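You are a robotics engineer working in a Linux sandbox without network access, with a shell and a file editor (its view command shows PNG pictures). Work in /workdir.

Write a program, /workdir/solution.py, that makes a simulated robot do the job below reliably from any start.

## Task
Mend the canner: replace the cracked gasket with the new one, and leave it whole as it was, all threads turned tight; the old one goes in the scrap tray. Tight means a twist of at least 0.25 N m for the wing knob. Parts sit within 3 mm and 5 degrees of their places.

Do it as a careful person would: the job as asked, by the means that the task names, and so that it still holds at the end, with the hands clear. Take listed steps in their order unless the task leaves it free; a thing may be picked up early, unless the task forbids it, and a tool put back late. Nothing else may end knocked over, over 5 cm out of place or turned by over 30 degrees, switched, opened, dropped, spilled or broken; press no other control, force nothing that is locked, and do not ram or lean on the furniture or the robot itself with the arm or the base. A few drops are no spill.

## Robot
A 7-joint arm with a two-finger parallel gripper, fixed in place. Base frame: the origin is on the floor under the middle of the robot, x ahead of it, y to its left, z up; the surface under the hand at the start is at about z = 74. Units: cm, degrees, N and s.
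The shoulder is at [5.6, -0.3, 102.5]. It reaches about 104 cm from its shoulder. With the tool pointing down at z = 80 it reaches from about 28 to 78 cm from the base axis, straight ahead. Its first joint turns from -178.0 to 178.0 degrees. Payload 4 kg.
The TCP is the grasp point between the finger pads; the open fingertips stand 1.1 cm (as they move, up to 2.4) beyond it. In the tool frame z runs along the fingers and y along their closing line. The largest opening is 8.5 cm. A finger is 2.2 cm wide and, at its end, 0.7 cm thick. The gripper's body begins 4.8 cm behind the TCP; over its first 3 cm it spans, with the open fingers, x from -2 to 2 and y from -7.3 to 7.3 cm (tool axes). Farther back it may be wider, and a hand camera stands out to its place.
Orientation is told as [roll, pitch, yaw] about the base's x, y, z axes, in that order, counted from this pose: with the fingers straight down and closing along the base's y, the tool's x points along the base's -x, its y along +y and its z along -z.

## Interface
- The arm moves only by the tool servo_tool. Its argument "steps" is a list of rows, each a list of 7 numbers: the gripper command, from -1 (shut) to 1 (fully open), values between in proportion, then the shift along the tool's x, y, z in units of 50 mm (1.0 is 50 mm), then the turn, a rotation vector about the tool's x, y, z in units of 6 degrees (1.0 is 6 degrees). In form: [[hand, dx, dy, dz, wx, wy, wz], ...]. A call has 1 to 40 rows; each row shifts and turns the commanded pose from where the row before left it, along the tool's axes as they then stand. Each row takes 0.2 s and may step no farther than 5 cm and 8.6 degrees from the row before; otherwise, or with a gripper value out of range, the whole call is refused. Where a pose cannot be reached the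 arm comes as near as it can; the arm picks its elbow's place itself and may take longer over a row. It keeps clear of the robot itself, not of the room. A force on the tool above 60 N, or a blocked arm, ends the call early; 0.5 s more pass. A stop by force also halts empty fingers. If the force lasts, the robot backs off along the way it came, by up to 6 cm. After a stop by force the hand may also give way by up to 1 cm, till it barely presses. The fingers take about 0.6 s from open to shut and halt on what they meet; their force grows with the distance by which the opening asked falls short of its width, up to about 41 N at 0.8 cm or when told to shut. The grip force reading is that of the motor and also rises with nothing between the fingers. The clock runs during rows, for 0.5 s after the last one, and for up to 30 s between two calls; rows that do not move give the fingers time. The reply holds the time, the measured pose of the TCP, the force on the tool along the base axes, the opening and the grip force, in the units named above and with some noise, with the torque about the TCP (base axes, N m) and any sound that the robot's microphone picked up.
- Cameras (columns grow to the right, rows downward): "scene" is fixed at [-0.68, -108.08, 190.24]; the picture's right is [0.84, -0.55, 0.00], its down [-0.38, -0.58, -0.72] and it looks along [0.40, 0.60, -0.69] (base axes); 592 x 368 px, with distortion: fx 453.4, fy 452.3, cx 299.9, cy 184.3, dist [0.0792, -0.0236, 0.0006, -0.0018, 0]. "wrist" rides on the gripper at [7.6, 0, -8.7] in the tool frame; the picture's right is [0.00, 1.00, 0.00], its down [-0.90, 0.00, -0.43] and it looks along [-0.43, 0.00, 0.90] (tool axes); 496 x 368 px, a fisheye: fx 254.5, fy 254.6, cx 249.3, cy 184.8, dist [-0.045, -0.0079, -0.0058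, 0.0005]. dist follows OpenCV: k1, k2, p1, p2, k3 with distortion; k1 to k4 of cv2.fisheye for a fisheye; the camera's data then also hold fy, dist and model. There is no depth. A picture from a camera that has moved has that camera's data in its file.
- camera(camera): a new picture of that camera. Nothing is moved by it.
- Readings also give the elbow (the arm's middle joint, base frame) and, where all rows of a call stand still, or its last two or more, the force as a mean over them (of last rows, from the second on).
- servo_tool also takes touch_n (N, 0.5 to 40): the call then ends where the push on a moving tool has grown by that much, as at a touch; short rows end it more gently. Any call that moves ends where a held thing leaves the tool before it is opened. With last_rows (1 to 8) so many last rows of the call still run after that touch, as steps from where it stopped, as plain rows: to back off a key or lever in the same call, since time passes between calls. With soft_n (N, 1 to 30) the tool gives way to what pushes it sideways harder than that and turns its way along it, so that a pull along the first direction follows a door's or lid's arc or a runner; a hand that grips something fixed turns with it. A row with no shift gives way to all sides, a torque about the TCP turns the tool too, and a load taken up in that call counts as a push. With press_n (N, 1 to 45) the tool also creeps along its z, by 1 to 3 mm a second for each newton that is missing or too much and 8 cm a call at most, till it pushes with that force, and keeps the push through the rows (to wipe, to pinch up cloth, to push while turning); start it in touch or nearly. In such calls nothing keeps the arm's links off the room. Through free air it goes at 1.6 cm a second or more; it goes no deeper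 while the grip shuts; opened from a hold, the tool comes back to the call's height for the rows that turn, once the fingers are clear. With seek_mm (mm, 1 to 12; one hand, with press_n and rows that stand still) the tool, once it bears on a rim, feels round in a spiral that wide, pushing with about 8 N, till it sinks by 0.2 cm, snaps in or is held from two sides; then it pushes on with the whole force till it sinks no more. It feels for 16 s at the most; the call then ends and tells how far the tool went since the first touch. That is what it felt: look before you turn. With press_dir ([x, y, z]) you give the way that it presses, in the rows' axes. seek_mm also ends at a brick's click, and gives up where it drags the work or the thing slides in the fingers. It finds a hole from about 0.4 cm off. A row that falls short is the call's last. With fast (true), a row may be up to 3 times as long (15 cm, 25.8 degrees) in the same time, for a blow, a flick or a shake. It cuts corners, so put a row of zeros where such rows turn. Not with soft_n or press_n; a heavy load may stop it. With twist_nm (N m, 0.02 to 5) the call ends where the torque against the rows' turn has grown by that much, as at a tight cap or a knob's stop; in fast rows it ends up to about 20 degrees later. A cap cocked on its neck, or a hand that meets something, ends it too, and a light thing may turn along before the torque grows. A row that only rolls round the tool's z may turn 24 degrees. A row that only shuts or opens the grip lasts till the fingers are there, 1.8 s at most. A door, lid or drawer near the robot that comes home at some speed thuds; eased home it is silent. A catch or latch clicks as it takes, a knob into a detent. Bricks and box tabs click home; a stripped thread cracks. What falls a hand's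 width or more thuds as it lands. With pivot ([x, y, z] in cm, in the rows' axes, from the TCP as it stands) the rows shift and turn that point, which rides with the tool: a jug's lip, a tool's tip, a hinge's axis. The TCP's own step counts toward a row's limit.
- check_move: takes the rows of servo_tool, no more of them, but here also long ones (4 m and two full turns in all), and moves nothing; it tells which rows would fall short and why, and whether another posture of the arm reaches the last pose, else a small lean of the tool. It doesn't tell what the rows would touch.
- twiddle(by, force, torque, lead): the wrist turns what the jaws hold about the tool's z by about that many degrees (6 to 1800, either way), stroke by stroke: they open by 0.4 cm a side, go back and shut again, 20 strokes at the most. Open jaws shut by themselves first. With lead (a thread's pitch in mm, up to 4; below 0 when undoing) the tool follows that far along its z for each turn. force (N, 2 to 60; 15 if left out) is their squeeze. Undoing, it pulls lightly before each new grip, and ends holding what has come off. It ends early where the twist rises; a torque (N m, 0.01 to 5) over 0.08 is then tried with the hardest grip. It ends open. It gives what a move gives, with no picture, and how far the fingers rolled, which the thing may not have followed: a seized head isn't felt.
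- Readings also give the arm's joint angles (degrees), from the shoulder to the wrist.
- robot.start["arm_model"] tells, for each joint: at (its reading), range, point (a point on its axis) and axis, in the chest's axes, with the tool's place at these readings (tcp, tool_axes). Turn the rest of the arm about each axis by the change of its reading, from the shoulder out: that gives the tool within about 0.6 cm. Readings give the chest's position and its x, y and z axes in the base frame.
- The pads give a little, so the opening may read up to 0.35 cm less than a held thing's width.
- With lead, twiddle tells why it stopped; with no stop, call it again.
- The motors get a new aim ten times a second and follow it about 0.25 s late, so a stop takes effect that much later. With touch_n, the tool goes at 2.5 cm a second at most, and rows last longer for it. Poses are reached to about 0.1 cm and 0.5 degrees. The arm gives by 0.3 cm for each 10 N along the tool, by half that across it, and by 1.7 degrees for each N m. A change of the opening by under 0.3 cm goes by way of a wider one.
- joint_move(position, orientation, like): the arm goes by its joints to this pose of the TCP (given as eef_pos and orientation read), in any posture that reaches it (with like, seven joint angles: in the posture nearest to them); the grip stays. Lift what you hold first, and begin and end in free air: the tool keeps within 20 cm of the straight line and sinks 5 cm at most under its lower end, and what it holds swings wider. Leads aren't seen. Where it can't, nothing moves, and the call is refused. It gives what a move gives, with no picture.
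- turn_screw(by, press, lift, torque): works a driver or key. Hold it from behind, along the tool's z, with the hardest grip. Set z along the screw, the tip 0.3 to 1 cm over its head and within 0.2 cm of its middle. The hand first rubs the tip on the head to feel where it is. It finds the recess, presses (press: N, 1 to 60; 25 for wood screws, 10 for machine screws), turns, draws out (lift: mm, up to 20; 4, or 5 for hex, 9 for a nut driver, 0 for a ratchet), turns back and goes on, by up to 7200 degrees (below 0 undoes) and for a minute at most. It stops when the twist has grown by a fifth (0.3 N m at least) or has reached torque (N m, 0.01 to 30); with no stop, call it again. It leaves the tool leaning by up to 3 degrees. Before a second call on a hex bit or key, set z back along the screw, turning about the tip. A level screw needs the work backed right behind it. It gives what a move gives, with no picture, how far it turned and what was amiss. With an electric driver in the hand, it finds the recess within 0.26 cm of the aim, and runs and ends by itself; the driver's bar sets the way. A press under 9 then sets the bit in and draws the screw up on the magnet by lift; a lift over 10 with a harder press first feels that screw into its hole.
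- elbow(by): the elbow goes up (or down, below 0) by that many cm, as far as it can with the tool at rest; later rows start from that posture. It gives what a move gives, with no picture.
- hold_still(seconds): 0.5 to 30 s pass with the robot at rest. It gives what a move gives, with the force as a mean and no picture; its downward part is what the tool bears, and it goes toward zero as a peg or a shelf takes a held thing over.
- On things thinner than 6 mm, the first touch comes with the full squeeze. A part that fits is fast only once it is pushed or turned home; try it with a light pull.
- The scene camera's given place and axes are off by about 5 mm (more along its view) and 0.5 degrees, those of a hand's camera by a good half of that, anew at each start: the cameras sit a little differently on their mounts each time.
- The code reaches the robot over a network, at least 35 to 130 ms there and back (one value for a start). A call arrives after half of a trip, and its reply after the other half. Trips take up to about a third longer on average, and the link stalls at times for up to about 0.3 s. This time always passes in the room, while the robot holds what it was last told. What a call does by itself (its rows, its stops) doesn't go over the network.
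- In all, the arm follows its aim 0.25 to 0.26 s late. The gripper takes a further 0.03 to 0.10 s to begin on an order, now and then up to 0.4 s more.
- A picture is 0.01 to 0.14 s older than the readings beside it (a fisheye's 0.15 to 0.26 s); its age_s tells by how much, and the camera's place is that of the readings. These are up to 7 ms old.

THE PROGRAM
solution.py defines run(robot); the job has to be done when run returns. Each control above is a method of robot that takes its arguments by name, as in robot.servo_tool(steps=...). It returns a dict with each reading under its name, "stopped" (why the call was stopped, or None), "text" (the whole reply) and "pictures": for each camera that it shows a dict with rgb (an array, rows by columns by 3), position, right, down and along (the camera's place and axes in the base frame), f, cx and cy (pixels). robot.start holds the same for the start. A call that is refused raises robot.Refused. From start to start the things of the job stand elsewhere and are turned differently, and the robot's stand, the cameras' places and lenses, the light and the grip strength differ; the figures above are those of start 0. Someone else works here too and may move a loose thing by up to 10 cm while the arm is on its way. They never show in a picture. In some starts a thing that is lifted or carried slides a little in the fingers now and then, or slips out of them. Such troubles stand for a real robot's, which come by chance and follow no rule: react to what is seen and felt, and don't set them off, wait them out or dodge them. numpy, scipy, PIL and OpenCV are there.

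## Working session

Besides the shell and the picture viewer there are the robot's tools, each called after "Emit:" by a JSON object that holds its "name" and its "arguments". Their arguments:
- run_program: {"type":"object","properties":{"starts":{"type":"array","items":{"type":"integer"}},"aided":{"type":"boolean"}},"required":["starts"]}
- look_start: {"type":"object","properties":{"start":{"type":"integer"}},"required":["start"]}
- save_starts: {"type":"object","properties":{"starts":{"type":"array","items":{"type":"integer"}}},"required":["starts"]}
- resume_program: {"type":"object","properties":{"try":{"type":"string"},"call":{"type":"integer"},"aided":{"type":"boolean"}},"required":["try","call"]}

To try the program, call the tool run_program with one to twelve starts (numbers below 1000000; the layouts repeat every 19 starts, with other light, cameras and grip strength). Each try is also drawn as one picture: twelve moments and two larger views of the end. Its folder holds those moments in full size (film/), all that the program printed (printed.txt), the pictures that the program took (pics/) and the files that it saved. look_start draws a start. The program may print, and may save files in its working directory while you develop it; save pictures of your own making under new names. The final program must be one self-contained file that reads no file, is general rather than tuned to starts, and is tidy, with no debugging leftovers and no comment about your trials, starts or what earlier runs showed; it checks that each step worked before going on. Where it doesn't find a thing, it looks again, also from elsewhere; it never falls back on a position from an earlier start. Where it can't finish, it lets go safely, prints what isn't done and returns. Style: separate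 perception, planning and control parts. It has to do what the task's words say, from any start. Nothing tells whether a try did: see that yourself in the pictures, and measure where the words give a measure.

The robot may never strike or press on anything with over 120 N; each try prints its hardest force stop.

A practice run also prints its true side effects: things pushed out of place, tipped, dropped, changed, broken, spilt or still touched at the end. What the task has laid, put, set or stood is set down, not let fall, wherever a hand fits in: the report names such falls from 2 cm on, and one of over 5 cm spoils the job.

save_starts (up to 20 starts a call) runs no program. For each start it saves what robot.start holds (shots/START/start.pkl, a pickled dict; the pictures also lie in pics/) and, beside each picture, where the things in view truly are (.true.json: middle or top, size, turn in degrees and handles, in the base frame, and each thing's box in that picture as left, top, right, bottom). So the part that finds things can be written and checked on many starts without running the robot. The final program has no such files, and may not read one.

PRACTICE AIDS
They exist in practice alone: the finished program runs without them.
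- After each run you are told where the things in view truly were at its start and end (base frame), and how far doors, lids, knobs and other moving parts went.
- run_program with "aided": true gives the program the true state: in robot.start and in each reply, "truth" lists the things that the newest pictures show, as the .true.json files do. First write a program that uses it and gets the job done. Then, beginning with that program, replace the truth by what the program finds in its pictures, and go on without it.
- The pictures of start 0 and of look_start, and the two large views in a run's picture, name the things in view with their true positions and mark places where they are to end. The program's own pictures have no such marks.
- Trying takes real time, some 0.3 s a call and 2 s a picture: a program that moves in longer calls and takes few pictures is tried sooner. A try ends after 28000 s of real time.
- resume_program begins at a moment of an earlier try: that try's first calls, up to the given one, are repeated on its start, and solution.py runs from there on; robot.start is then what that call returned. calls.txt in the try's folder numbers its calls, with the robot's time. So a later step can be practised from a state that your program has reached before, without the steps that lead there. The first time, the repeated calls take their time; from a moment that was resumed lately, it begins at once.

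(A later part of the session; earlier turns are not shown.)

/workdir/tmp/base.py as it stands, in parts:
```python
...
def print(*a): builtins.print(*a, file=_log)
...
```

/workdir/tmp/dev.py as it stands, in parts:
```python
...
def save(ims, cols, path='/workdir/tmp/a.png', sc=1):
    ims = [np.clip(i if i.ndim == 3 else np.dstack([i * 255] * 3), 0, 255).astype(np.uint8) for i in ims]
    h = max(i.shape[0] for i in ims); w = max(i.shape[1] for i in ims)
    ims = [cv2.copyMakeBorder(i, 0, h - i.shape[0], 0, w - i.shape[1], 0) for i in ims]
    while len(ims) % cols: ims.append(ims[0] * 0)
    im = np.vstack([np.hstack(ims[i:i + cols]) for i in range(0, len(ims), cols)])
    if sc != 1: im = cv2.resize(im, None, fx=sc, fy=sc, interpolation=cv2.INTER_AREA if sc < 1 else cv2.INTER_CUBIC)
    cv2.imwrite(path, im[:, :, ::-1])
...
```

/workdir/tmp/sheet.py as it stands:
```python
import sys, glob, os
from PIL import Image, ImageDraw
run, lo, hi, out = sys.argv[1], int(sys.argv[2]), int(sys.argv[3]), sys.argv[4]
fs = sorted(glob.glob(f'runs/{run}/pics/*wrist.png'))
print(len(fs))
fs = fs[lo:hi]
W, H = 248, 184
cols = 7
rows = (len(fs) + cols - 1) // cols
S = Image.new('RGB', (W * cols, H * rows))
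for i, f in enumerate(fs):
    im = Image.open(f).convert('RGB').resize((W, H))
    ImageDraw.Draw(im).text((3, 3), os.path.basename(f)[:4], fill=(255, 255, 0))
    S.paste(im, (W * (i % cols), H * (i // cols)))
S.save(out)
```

View /workdir/tmp/sheet124.png

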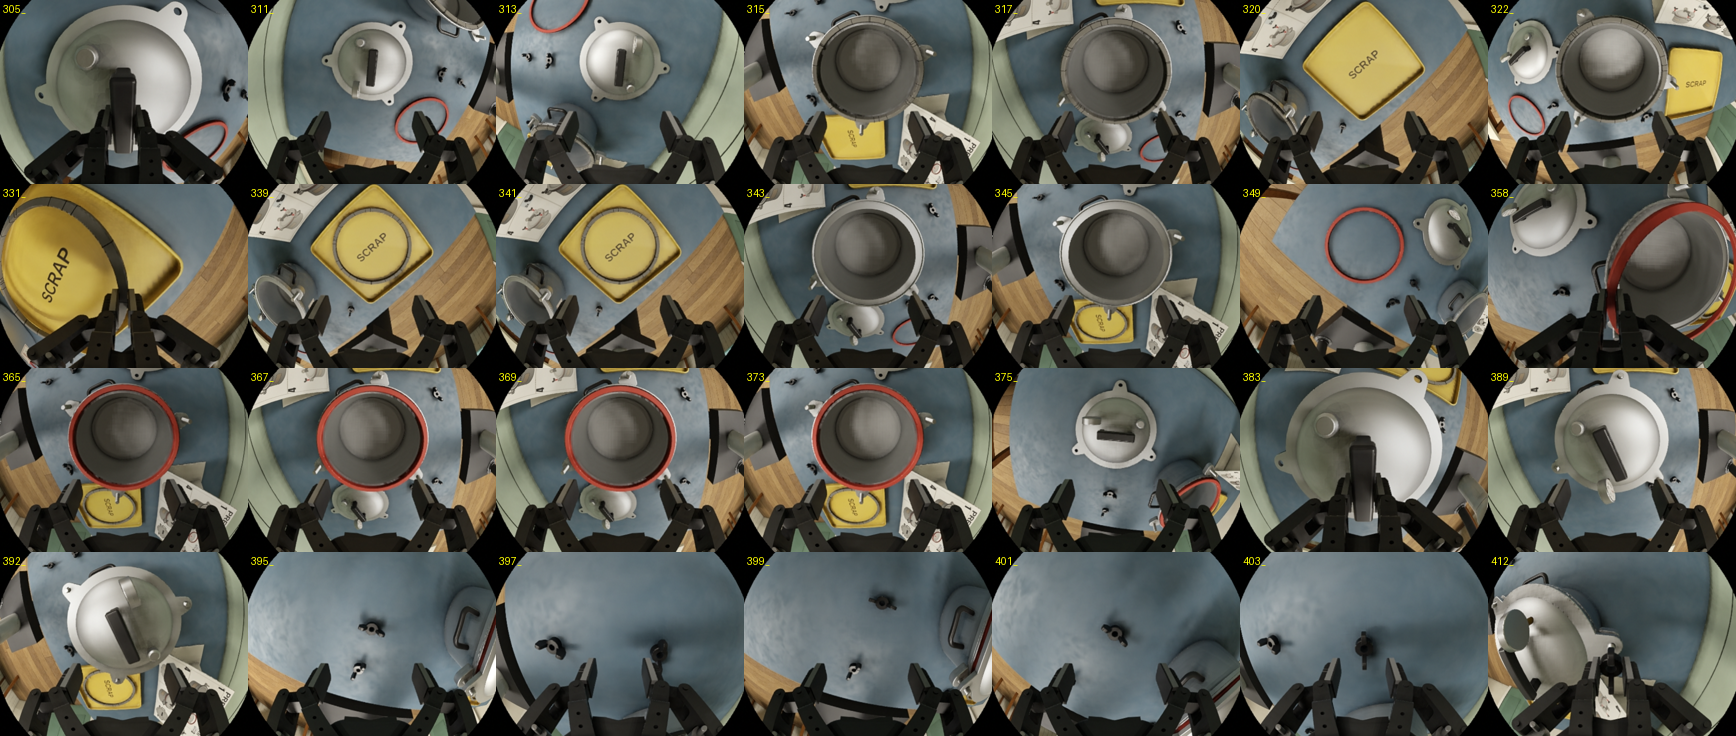

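View /workdir/tmp/sheet134.png

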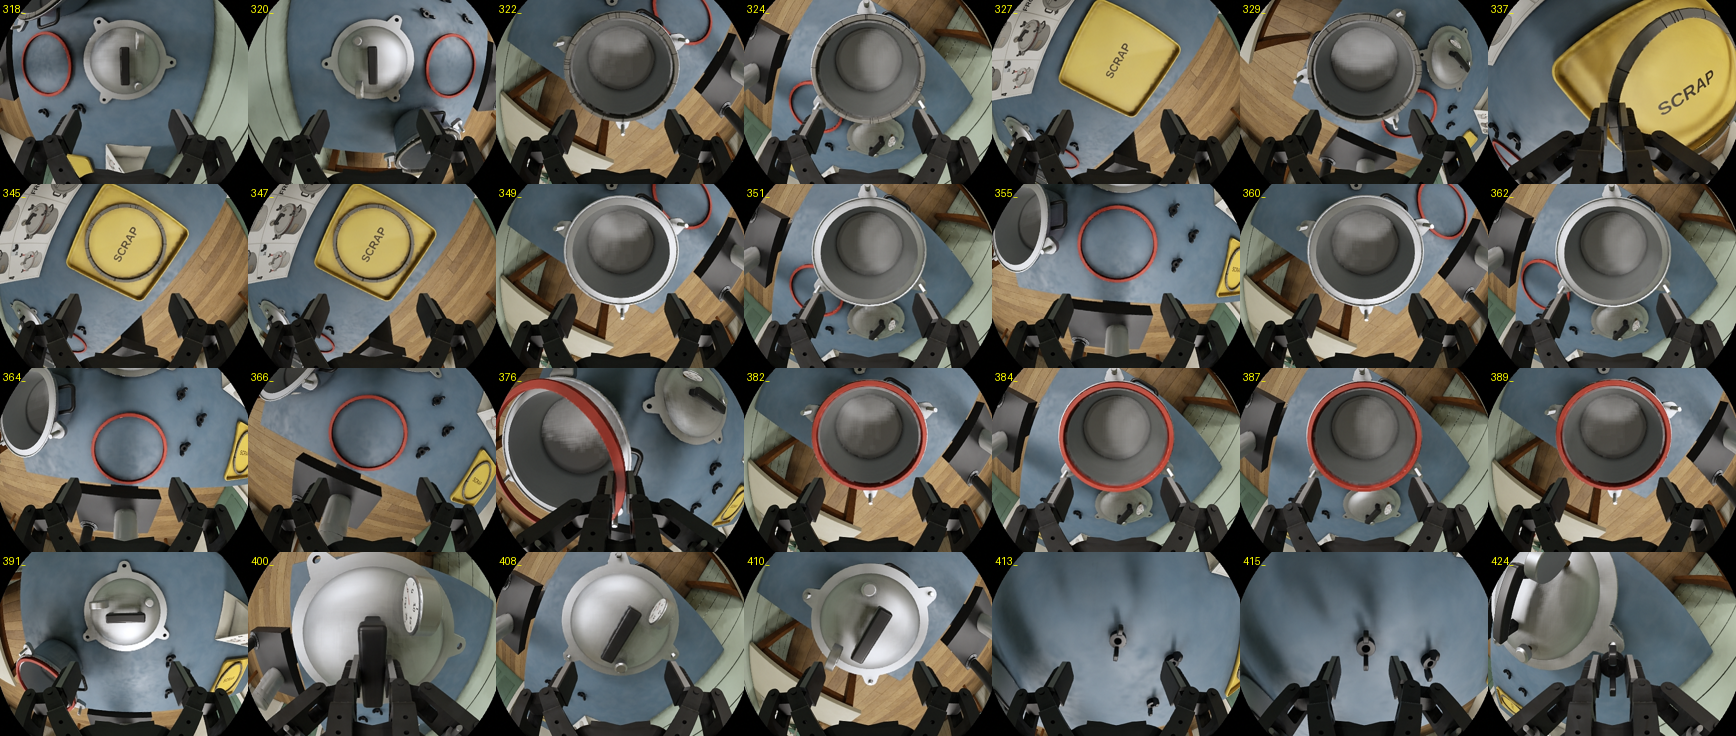

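```bash
cd /workdir; sed -i 's/W, H = 248, 184/W, H = 148, 110/; s/cols = 7/cols = 12/' tmp/sheet.py; for s in 129 130 132 135; do python3 tmp/sheet.py 031_start$s 0 200 tmp/sheet$s.png; done; python3 - <<'EOF'
import re
for s in range(124,136):
    L=[l.split() for l in open(f'/workdir/runs/031_start{s}/calls.txt')]
    names=[l[3] for l in L]
    print(s, len(L), {n:names.count(n) for n in set(names)}, {len(l) for l in L})
EOF
```

```text
93
99
101
101
124 570 {'camera': 92, 'elbow': 11, 'joint_move': 20, 'servo_tool': 447} {4}
125 582 {'camera': 94, 'elbow': 12, 'joint_move': 20, 'servo_tool': 456} {4}
126 576 {'camera': 94, 'elbow': 8, 'joint_move': 20, 'servo_tool': 454} {4}
127 556 {'camera': 87, 'elbow': 15, 'joint_move': 20, 'servo_tool': 434} {4}
128 576 {'camera': 95, 'elbow': 5, 'joint_move': 24, 'servo_tool': 452} {4}
129 617 {'camera': 92, 'elbow': 9, 'joint_move': 20, 'servo_tool': 496} {4}
130 615 {'camera': 98, 'elbow': 4, 'joint_move': 21, 'servo_tool': 492} {4}
131 592 {'camera': 92, 'elbow': 16, 'joint_move': 20, 'servo_tool': 464} {4}
132 591 {'camera': 100, 'elbow': 11, 'joint_move': 20, 'servo_tool': 460} {4}
133 593 {'camera': 93, 'elbow': 19, 'joint_move': 20, 'servo_tool': 461} {4}
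134 599 {'camera': 96, 'elbow': 14, 'joint_move': 20, 'servo_tool': 469} {4}
135 658 {'camera': 100, 'elbow': 8, 'joint_move': 20, 'servo_tool': 530} {4}
```

View /workdir/tmp/sheet135.png

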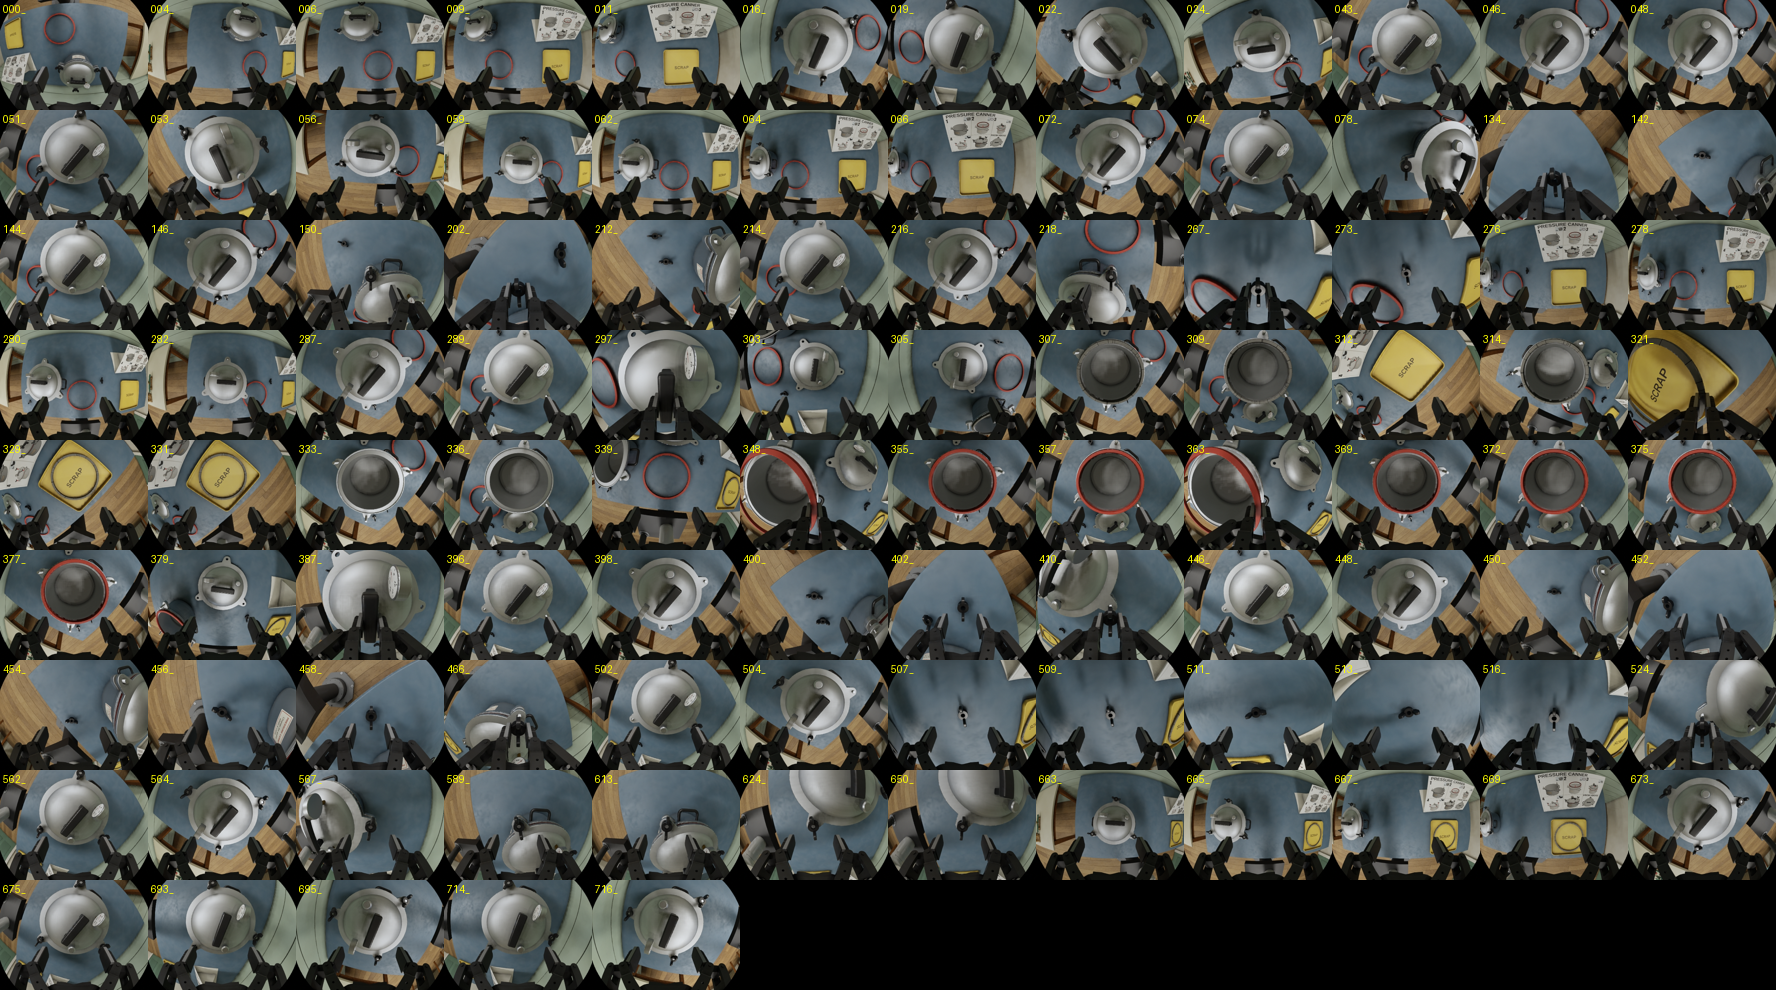

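View /workdir/tmp/sheet130.png

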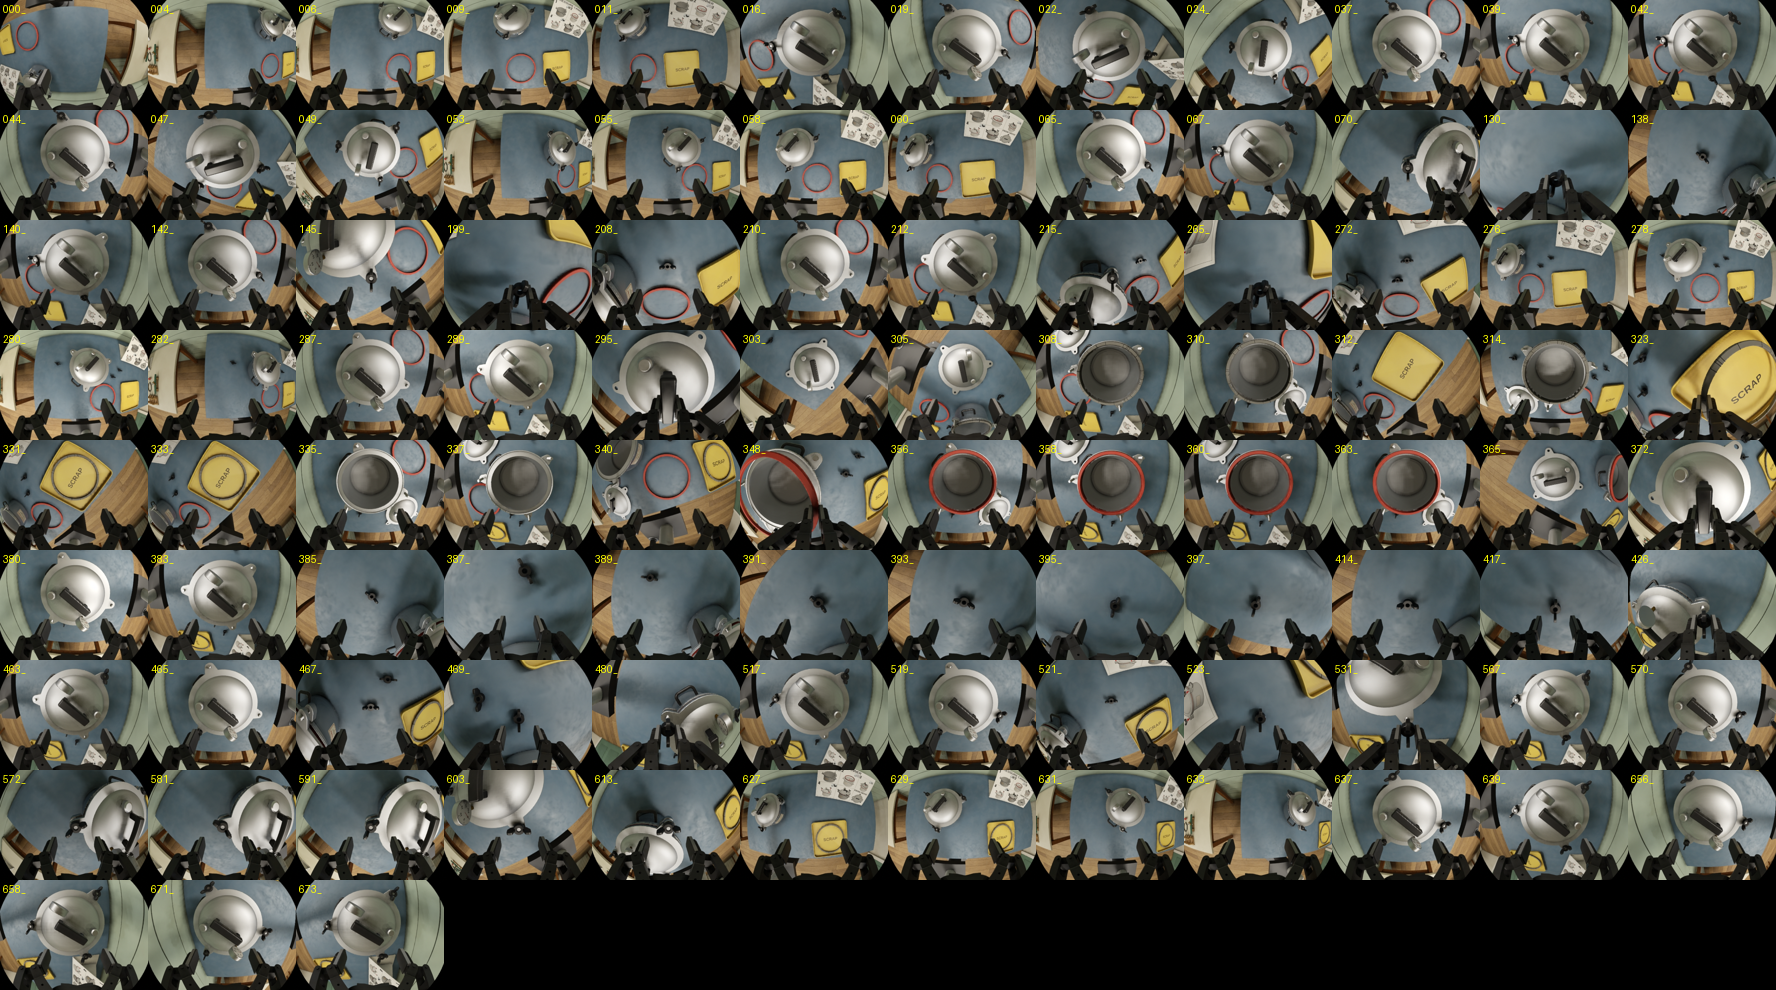

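Emit:
{"name": "run_program", "arguments": {"starts": [136,137,138,139,140,141,142,143,144,145,146,147], "aided": false}}

```text
start 136: the program ran to its end; ended at 1480 s after 586 calls; force stops 0; side effects: none; picture: runs/032_start136/film.png
truly, at the start (base frame, cm): canner pot middle [73.6, -0.1, 82.3], turned -38.0 degrees; gasket middle [38.9, 17.0, 74.6], turned -97.0 degrees; canner lid middle [73.6, -0.1, 92.9], turned -38.0 degrees; wing knob middle [81.0, 9.2, 91.0], turned -38.0 degrees; wing knob middle [59.4, 0.7, 91.0], turned -38.0 degrees; wing knob middle [77.6, -13.8, 91.0], turned -38.0 degrees; cracked gasket middle [72.7, -1.3, 88.1], turned -38.0 degrees; canner scrap top [39.6, -51.9, 74.4], turned -97.0 degrees
truly, at the end (base frame, cm): canner pot middle [73.6, -0.2, 82.3], turned -39.0 degrees; gasket middle [72.7, -1.4, 88.1], turned -133.0 degrees; canner lid middle [73.6, -0.1, 92.9], turned -39.0 degrees; wing knob middle [81.0, 9.1, 91.0], turned 51.0 degrees; wing knob middle [59.4, 0.7, 91.0], turned 27.0 degrees; wing knob middle [77.5, -13.8, 91.0], turned 39.0 degrees; cracked gasket middle [39.7, -51.9, 75.0], turned -82.0 degrees; canner scrap top [39.6, -51.9, 74.4], turned -97.0 degrees
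The gasket is replaced, the knobs are tight and the canner is back in its place.

start 137: the program ran to its end; ended at 1436 s after 572 calls; force stops 0; side effects: none; picture: runs/032_start137/film.png
truly, at the start (base frame, cm): canner pot middle [73.5, 13.4, 82.3], turned -52.0 degrees; gasket middle [39.9, 34.8, 74.6], turned 95.0 degrees; canner lid middle [73.5, 13.4, 92.9], turned -52.0 degrees; wing knob middle [82.9, 20.7, 91.0], turned -52.0 degrees; wing knob middle [59.9, 17.4, 91.0], turned -52.0 degrees; wing knob middle [74.3, -0.8, 91.0], turned -52.0 degrees; cracked gasket middle [72.3, 12.4, 88.1], turned -52.0 degrees; canner scrap top [41.4, -38.8, 74.4], turned -86.0 degrees
truly, at the end (base frame, cm): canner pot middle [73.7, 13.6, 82.3], turned -52.0 degrees; gasket middle [72.4, 12.7, 88.1], turned 47.0 degrees; canner lid middle [73.6, 13.6, 92.9], turned -52.0 degrees; wing knob middle [83.0, 21.0, 91.0], turned 45.0 degrees; wing knob middle [60.0, 17.6, 91.0], turned 52.0 degrees; wing knob middle [74.5, -0.6, 91.0], turned 30.0 degrees; cracked gasket middle [41.6, -38.7, 75.0], turned -92.0 degrees; canner scrap top [41.4, -38.8, 74.4], turned -86.0 degrees
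The gasket is replaced, the knobs are tight and the canner is back in its place.

start 138: the program ran to its end; ended at 1465 s after 567 calls; force stops 0; side effects: none; picture: runs/032_start138/film.png
truly, at the start (base frame, cm): canner pot middle [64.1, 2.0, 82.3], turned -87.0 degrees; gasket middle [36.5, 12.2, 74.6], turned -88.0 degrees; canner lid middle [64.2, 2.0, 92.9], turned -87.0 degrees; wing knob middle [76.0, 2.6, 91.0], turned -87.0 degrees; wing knob middle [55.4, 13.2, 91.0], turned -87.0 degrees; wing knob middle [56.5, -10.0, 91.0], turned -87.0 degrees; cracked gasket middle [62.6, 1.9, 88.1], turned -87.0 degrees; canner scrap top [42.7, -54.1, 74.4], turned -113.0 degrees
truly, at the end (base frame, cm): canner pot middle [64.3, 1.9, 82.3], turned -87.0 degrees; canner lid middle [64.2, 2.0, 92.9], turned -87.0 degrees; wing knob middle [76.2, 2.5, 91.0], turned 42.0 degrees; wing knob middle [55.6, 13.1, 91.0], turned 43.0 degrees; wing knob middle [56.7, -10.0, 91.0], turned 41.0 degrees; cracked gasket middle [42.8, -54.0, 75.0], turned -58.0 degrees; canner scrap top [42.7, -54.1, 74.4], turned -113.0 degrees
The gasket is replaced, the knobs are tight and the canner is back in its place.

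start 139: the program ran to its end; ended at 1648 s after 621 calls; force stops 0; side effects: none; picture: runs/032_start139/film.png
truly, at the start (base frame, cm): canner pot middle [72.5, 12.9, 82.3], turned -102.0 degrees; gasket middle [40.6, 12.7, 74.6], turned -180.0 degrees; canner lid middle [72.5, 12.9, 92.9], turned -102.0 degrees; wing knob middle [84.1, 10.3, 91.0], turned -102.0 degrees; wing knob middle [67.0, 26.0, 91.0], turned -102.0 degrees; wing knob middle [62.0, 3.3, 91.0], turned -102.0 degrees; cracked gasket middle [71.0, 13.2, 88.1], turned -102.0 degrees; canner scrap top [41.5, -34.6, 74.4], turned -88.0 degrees
truly, at the end (base frame, cm): canner pot middle [72.5, 12.9, 82.3], turned -102.0 degrees; canner lid middle [72.6, 12.9, 92.9], turned -102.0 degrees; wing knob middle [84.1, 10.4, 91.0], turned -98.0 degrees; wing knob middle [66.9, 26.0, 91.0], turned -91.0 degrees; wing knob middle [62.0, 3.3, 91.0], turned -92.0 degrees; cracked gasket middle [41.5, -34.6, 75.0], turned 180.0 degrees; canner scrap top [41.6, -34.6, 74.4], turned -88.0 degrees
The gasket is replaced, the knobs are tight and the canner is back in its place.

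start 140: the program ran to its end; ended at 1589 s after 610 calls; force stops 0; side effects: none; picture: runs/032_start140/film.png
truly, at the start (base frame, cm): canner pot middle [75.7, -0.7, 82.3], turned -78.0 degrees; gasket middle [39.8, 18.6, 74.6], turned 141.0 degrees; canner lid middle [75.8, -0.7, 92.9], turned -78.0 degrees; wing knob middle [87.3, 1.8, 91.0], turned -78.0 degrees; wing knob middle [65.2, 8.9, 91.0], turned -78.0 degrees; wing knob middle [70.2, -13.8, 91.0], turned -78.0 degrees; cracked gasket middle [74.3, -1.1, 88.1], turned -78.0 degrees; canner scrap top [49.2, -48.2, 74.4], turned -85.0 degrees
truly, at the end (base frame, cm): canner pot middle [75.7, -0.8, 82.3], turned -78.0 degrees; gasket middle [74.3, -1.0, 88.1], turned 99.0 degrees; canner lid middle [75.7, -0.7, 92.9], turned -78.0 degrees; wing knob middle [87.4, 1.7, 91.0], turned 42.0 degrees; wing knob middle [65.3, 8.8, 91.0], turned 25.0 degrees; wing knob middle [70.2, -13.9, 91.0], turned 17.0 degrees; cracked gasket middle [49.4, -48.2, 75.0], turned -97.0 degrees; canner scrap top [49.3, -48.2, 74.4], turned -85.0 degrees
The gasket is replaced, the knobs are tight and the canner is back in its place.

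start 141: the program ran to its end; ended at 1479 s after 591 calls; force stops 0; side effects: none; picture: runs/032_start141/film.png
truly, at the start (base frame, cm): canner pot middle [70.5, -3.0, 82.3], turned -110.0 degrees; gasket middle [37.5, 12.1, 74.6], turned 176.0 degrees; canner lid middle [70.6, -3.0, 92.9], turned -110.0 degrees; wing knob middle [81.7, -7.1, 91.0], turned -110.0 degrees; wing knob middle [66.9, 10.8, 91.0], turned -110.0 degrees; wing knob middle [58.8, -11.0, 91.0], turned -110.0 degrees; cracked gasket middle [69.1, -2.4, 88.1], turned -110.0 degrees; canner scrap top [38.5, -51.5, 74.4], turned -91.0 degrees
truly, at the end (base frame, cm): canner pot middle [70.5, -3.0, 82.3], turned -110.0 degrees; gasket middle [69.1, -2.4, 88.1], turned -165.0 degrees; canner lid middle [70.5, -3.0, 92.9], turned -110.0 degrees; wing knob middle [81.7, -7.1, 91.0], turned 14.0 degrees; wing knob middle [66.9, 10.8, 91.0], turned -144.0 degrees; wing knob middle [58.8, -11.0, 91.0], turned 30.0 degrees; cracked gasket middle [38.7, -51.4, 75.0], turned -122.0 degrees; canner scrap top [38.5, -51.5, 74.4], turned -91.0 degrees
The gasket is replaced, the knobs are tight and the canner is back in its place.

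start 142: the program ran to its end; ended at 1569 s after 611 calls; force stops 0; side effects: none; picture: runs/032_start142/film.png
truly, at the start (base frame, cm): canner pot middle [74.4, 1.9, 82.3], turned -91.0 degrees; gasket middle [42.4, 13.5, 74.6], turned -117.0 degrees; canner lid middle [74.4, 1.9, 92.9], turned -91.0 degrees; wing knob middle [86.3, 1.7, 91.0], turned -91.0 degrees; wing knob middle [66.4, 13.6, 91.0], turned -91.0 degrees; wing knob middle [66.0, -9.6, 91.0], turned -91.0 degrees; cracked gasket middle [72.9, 1.9, 88.1], turned -91.0 degrees; canner scrap top [49.0, -46.4, 74.4], turned -97.0 degrees
truly, at the end (base frame, cm): canner pot middle [74.4, 1.9, 82.3], turned -91.0 degrees; gasket middle [72.8, 2.0, 88.1], turned -165.0 degrees; canner lid middle [74.4, 1.9, 92.9], turned -91.0 degrees; wing knob middle [86.3, 1.7, 91.0], turned 16.0 degrees; wing knob middle [66.4, 13.6, 91.0], turned 32.0 degrees; wing knob middle [66.0, -9.6, 91.0], turned -13.0 degrees; cracked gasket middle [49.1, -46.4, 75.0], turned -82.0 degrees; canner scrap top [49.0, -46.4, 74.4], turned -97.0 degrees
The gasket is replaced, the knobs are tight and the canner is back in its place.

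start 143: the program ran to its end; ended at 1467 s after 590 calls; force stops 0; side effects: none; picture: runs/032_start143/film.png
truly, at the start (base frame, cm): canner pot middle [70.2, -1.8, 82.3], turned -60.0 degrees; gasket middle [41.2, 33.1, 74.6], turned -163.0 degrees; canner lid middle [70.2, -1.7, 92.9], turned -60.0 degrees; wing knob middle [80.5, 4.2, 91.0], turned -60.0 degrees; wing knob middle [57.3, 4.2, 91.0], turned -60.0 degrees; wing knob middle [68.9, -15.9, 91.0], turned -60.0 degrees; cracked gasket middle [68.9, -2.5, 88.1], turned -60.0 degrees; canner scrap top [40.6, -41.0, 74.4], turned -97.0 degrees
truly, at the end (base frame, cm): canner pot middle [70.2, -1.7, 82.3], turned -60.0 degrees; gasket middle [68.9, -2.6, 88.1], turned 167.0 degrees; canner lid middle [70.2, -1.6, 92.9], turned -59.0 degrees; wing knob middle [80.4, 4.3, 91.0], turned 62.0 degrees; wing knob middle [57.2, 4.1, 91.0], turned 64.0 degrees; wing knob middle [69.0, -15.9, 91.0], turned 41.0 degrees; cracked gasket middle [40.8, -41.1, 75.0], turned -81.0 degrees; canner scrap top [40.6, -41.0, 74.4], turned -97.0 degrees
The gasket is replaced, the knobs are tight and the canner is back in its place.

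start 144: the program ran to its end; ended at 1469 s after 558 calls; force stops 0; side effects: none; picture: runs/032_start144/film.png
truly, at the start (base frame, cm): canner pot middle [71.1, -1.3, 82.3], turned -92.0 degrees; gasket middle [39.2, 25.1, 74.6], turned 52.0 degrees; canner lid middle [71.1, -1.3, 92.9], turned -92.0 degrees; wing knob middle [83.0, -1.7, 91.0], turned -92.0 degrees; wing knob middle [63.3, 10.6, 91.0], turned -92.0 degrees; wing knob middle [62.5, -12.6, 91.0], turned -92.0 degrees; cracked gasket middle [69.6, -1.2, 88.1], turned -92.0 degrees; canner scrap top [47.3, -43.0, 74.4], turned -111.0 degrees
truly, at the end (base frame, cm): canner pot middle [71.2, -1.3, 82.3], turned -92.0 degrees; canner lid middle [71.1, -1.4, 92.9], turned -92.0 degrees; wing knob middle [83.0, -1.8, 91.0], turned 33.0 degrees; wing knob middle [63.4, 10.6, 91.0], turned 49.0 degrees; wing knob middle [62.5, -12.6, 91.0], turned 23.0 degrees; cracked gasket middle [47.5, -43.1, 75.0], turned -83.0 degrees; canner scrap top [47.3, -43.1, 74.4], turned -111.0 degrees
The gasket is replaced, the knobs are tight and the canner is back in its place.

start 145: the program ran to its end; ended at 1456 s after 561 calls; force stops 0; side effects: none; picture: runs/032_start145/film.png
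truly, at the start (base frame, cm): canner pot middle [69.3, 3.5, 82.3], turned -85.0 degrees; gasket middle [38.2, 7.3, 74.6], turned -72.0 degrees; canner lid middle [69.3, 3.6, 92.9], turned -85.0 degrees; wing knob middle [81.1, 4.7, 91.0], turned -85.0 degrees; wing knob middle [60.0, 14.3, 91.0], turned -85.0 degrees; wing knob middle [62.2, -8.8, 91.0], turned -85.0 degrees; cracked gasket middle [67.8, 3.4, 88.1], turned -85.0 degrees; canner scrap top [41.0, -46.2, 74.4], turned -108.0 degrees
truly, at the end (base frame, cm): canner pot middle [69.4, 3.5, 82.3], turned -85.0 degrees; canner lid middle [69.3, 3.5, 92.9], turned -85.0 degrees; wing knob middle [81.3, 4.5, 91.0], turned 32.0 degrees; wing knob middle [60.2, 14.3, 91.0], turned 41.0 degrees; wing knob middle [62.2, -8.8, 91.0], turned 20.0 degrees; cracked gasket middle [41.0, -46.2, 75.0], turned -84.0 degrees; canner scrap top [41.0, -46.3, 74.4], turned -108.0 degrees
The gasket is replaced, the knobs are tight and the canner is back in its place.

start 146: the program ran to its end; ended at 1518 s after 587 calls; force stops 0; side effects: none; picture: runs/032_start146/film.png
truly, at the start (base frame, cm): canner pot middle [68.5, -20.8, 82.3], turned -95.0 degrees; gasket middle [38.2, -11.2, 74.6], turned -73.0 degrees; canner lid middle [68.6, -20.7, 92.9], turned -95.0 degrees; wing knob middle [80.4, -21.8, 91.0], turned -95.0 degrees; wing knob middle [61.4, -8.5, 91.0], turned -95.0 degrees; wing knob middle [59.4, -31.6, 91.0], turned -95.0 degrees; cracked gasket middle [67.1, -20.6, 88.1], turned -95.0 degrees; canner scrap top [44.5, -61.7, 74.4], turned -104.0 degrees
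truly, at the end (base frame, cm): canner pot middle [68.6, -20.8, 82.3], turned -95.0 degrees; gasket middle [67.1, -20.6, 88.1], turned -24.0 degrees; canner lid middle [68.6, -20.7, 92.9], turned -95.0 degrees; wing knob middle [80.4, -21.8, 91.0], turned 54.0 degrees; wing knob middle [61.4, -8.5, 91.0], turned -113.0 degrees; wing knob middle [59.4, -31.7, 91.0], turned 41.0 degrees; cracked gasket middle [44.6, -61.8, 75.0], turned 114.0 degrees; canner scrap top [44.5, -61.7, 74.4], turned -104.0 degrees
The gasket is replaced, the knobs are tight and the canner is back in its place.

start 147: the program ran to its end; ended at 1454 s after 574 calls; force stops 0; side effects: none; picture: runs/032_start147/film.png
truly, at the start (base frame, cm): canner pot middle [73.0, -1.6, 82.3], turned -74.0 degrees; gasket middle [41.1, 8.4, 74.6], turned -91.0 degrees; canner lid middle [73.1, -1.6, 92.9], turned -74.0 degrees; wing knob middle [84.5, 1.6, 91.0], turned -74.0 degrees; wing knob middle [62.0, 7.4, 91.0], turned -74.0 degrees; wing knob middle [68.3, -15.0, 91.0], turned -74.0 degrees; cracked gasket middle [71.6, -2.0, 88.1], turned -74.0 degrees; canner scrap top [44.9, -41.3, 74.4], turned -86.0 degrees
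truly, at the end (base frame, cm): canner pot middle [73.1, -1.7, 82.3], turned -74.0 degrees; gasket middle [71.6, -2.0, 88.1], turned -143.0 degrees; canner lid middle [73.1, -1.7, 92.9], turned -74.0 degrees; wing knob middle [84.5, 1.6, 91.0], turned 19.0 degrees; wing knob middle [62.0, 7.2, 91.0], turned 11.0 degrees; wing knob middle [68.4, -15.1, 91.0], turned 4.0 degrees; cracked gasket middle [45.0, -41.3, 75.0], turned -54.0 degrees; canner scrap top [44.9, -41.3, 74.4], turned -86.0 degrees
The gasket is replaced, the knobs are tight and the canner is back in its place.
```

```bash
cd /workdir; cmp solution.py runs/032_start147/solution.py && cmp solution.py runs/031_start124/solution.py && echo same; grep -n "open(\|truth\|pickle\|imwrite\|import os" solution.py
python3 - <<'EOF'
import numpy as np, glob, os
from PIL import Image, ImageDraw
d={136:((73.6,-0.2,-39),(72.7,-1.4)),137:((73.7,13.6,-52),(72.4,12.7)),140:((75.7,-0.8,-78),(74.3,-1.0)),141:((70.5,-3.0,-110),(69.1,-2.4)),142:((74.4,1.9,-91),(72.8,2.0)),143:((70.2,-1.7,-60),(68.9,-2.6)),146:((68.6,-20.8,-95),(67.1,-20.6)),147:((73.1,-1.7,-74),(71.6,-2.0))}
for s,((x,y,a),g) in d.items():
    ax=np.array([x,y])-1.5*np.array([np.cos(np.radians(a+90)),np.sin(np.radians(a+90))])
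    print(s, round(10*np.linalg.norm(ax-g),1),'mm')
for s in range(136,148):
    names=[l.split()[3] for l in open(f'runs/032_start{s}/calls.txt')]
    print(s, {n:names.count(n) for n in sorted(set(names))})
# last two views with a large red ring in the middle
S=Image.new('RGB',(496*4,368*2))
for j,s in enumerate((138,139,144,145)):
    hits=[]
    for f in sorted(glob.glob(f'runs/032_start{s}/pics/*wrist.png')):
        a=np.asarray(Image.open(f).convert('RGB')).astype(int)
        red=(a[...,0]>1.7*a[...,1])&(a[...,0]>1.7*a[...,2])&(a[...,0]>80)
        if red[:260,110:390].sum()>4000: hits.append(f)
    for i,f in enumerate(hits[-2:]):
        im=Image.open(f).convert('RGB'); ImageDraw.Draw(im).text((4,4),f'{s} {os.path.basename(f)}',fill=(255,255,0)); S.paste(im,(496*j,368*i))
S.save('tmp/rings032.png')
EOF
for s in 139 140 142; do python3 tmp/sheet.py 032_start$s 0 200 tmp/sheet$s.png; done
```

```text
same
136 0.6 mm
137 1.2 mm
140 1.3 mm
141 0.9 mm
142 1.2 mm
143 1.5 mm
146 0.7 mm
147 1.3 mm
136 {'camera': 95, 'elbow': 3, 'joint_move': 20, 'servo_tool': 468}
137 {'camera': 91, 'elbow': 7, 'joint_move': 20, 'servo_tool': 454}
138 {'camera': 90, 'elbow': 9, 'joint_move': 20, 'servo_tool': 448}
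139 {'camera': 107, 'elbow': 4, 'joint_move': 28, 'servo_tool': 482}
140 {'camera': 95, 'elbow': 13, 'joint_move': 21, 'servo_tool': 481}
141 {'camera': 90, 'elbow': 12, 'joint_move': 20, 'servo_tool': 469}
142 {'camera': 99, 'elbow': 10, 'joint_move': 20, 'servo_tool': 482}
143 {'camera': 90, 'elbow': 12, 'joint_move': 20, 'servo_tool': 468}
144 {'camera': 87, 'elbow': 14, 'joint_move': 20, 'servo_tool': 437}
145 {'camera': 90, 'elbow': 9, 'joint_move': 20, 'servo_tool': 442}
146 {'camera': 95, 'elbow': 17, 'joint_move': 20, 'servo_tool': 455}
147 {'camera': 91, 'elbow': 5, 'joint_move': 20, 'servo_tool': 458}
108
96
100
```

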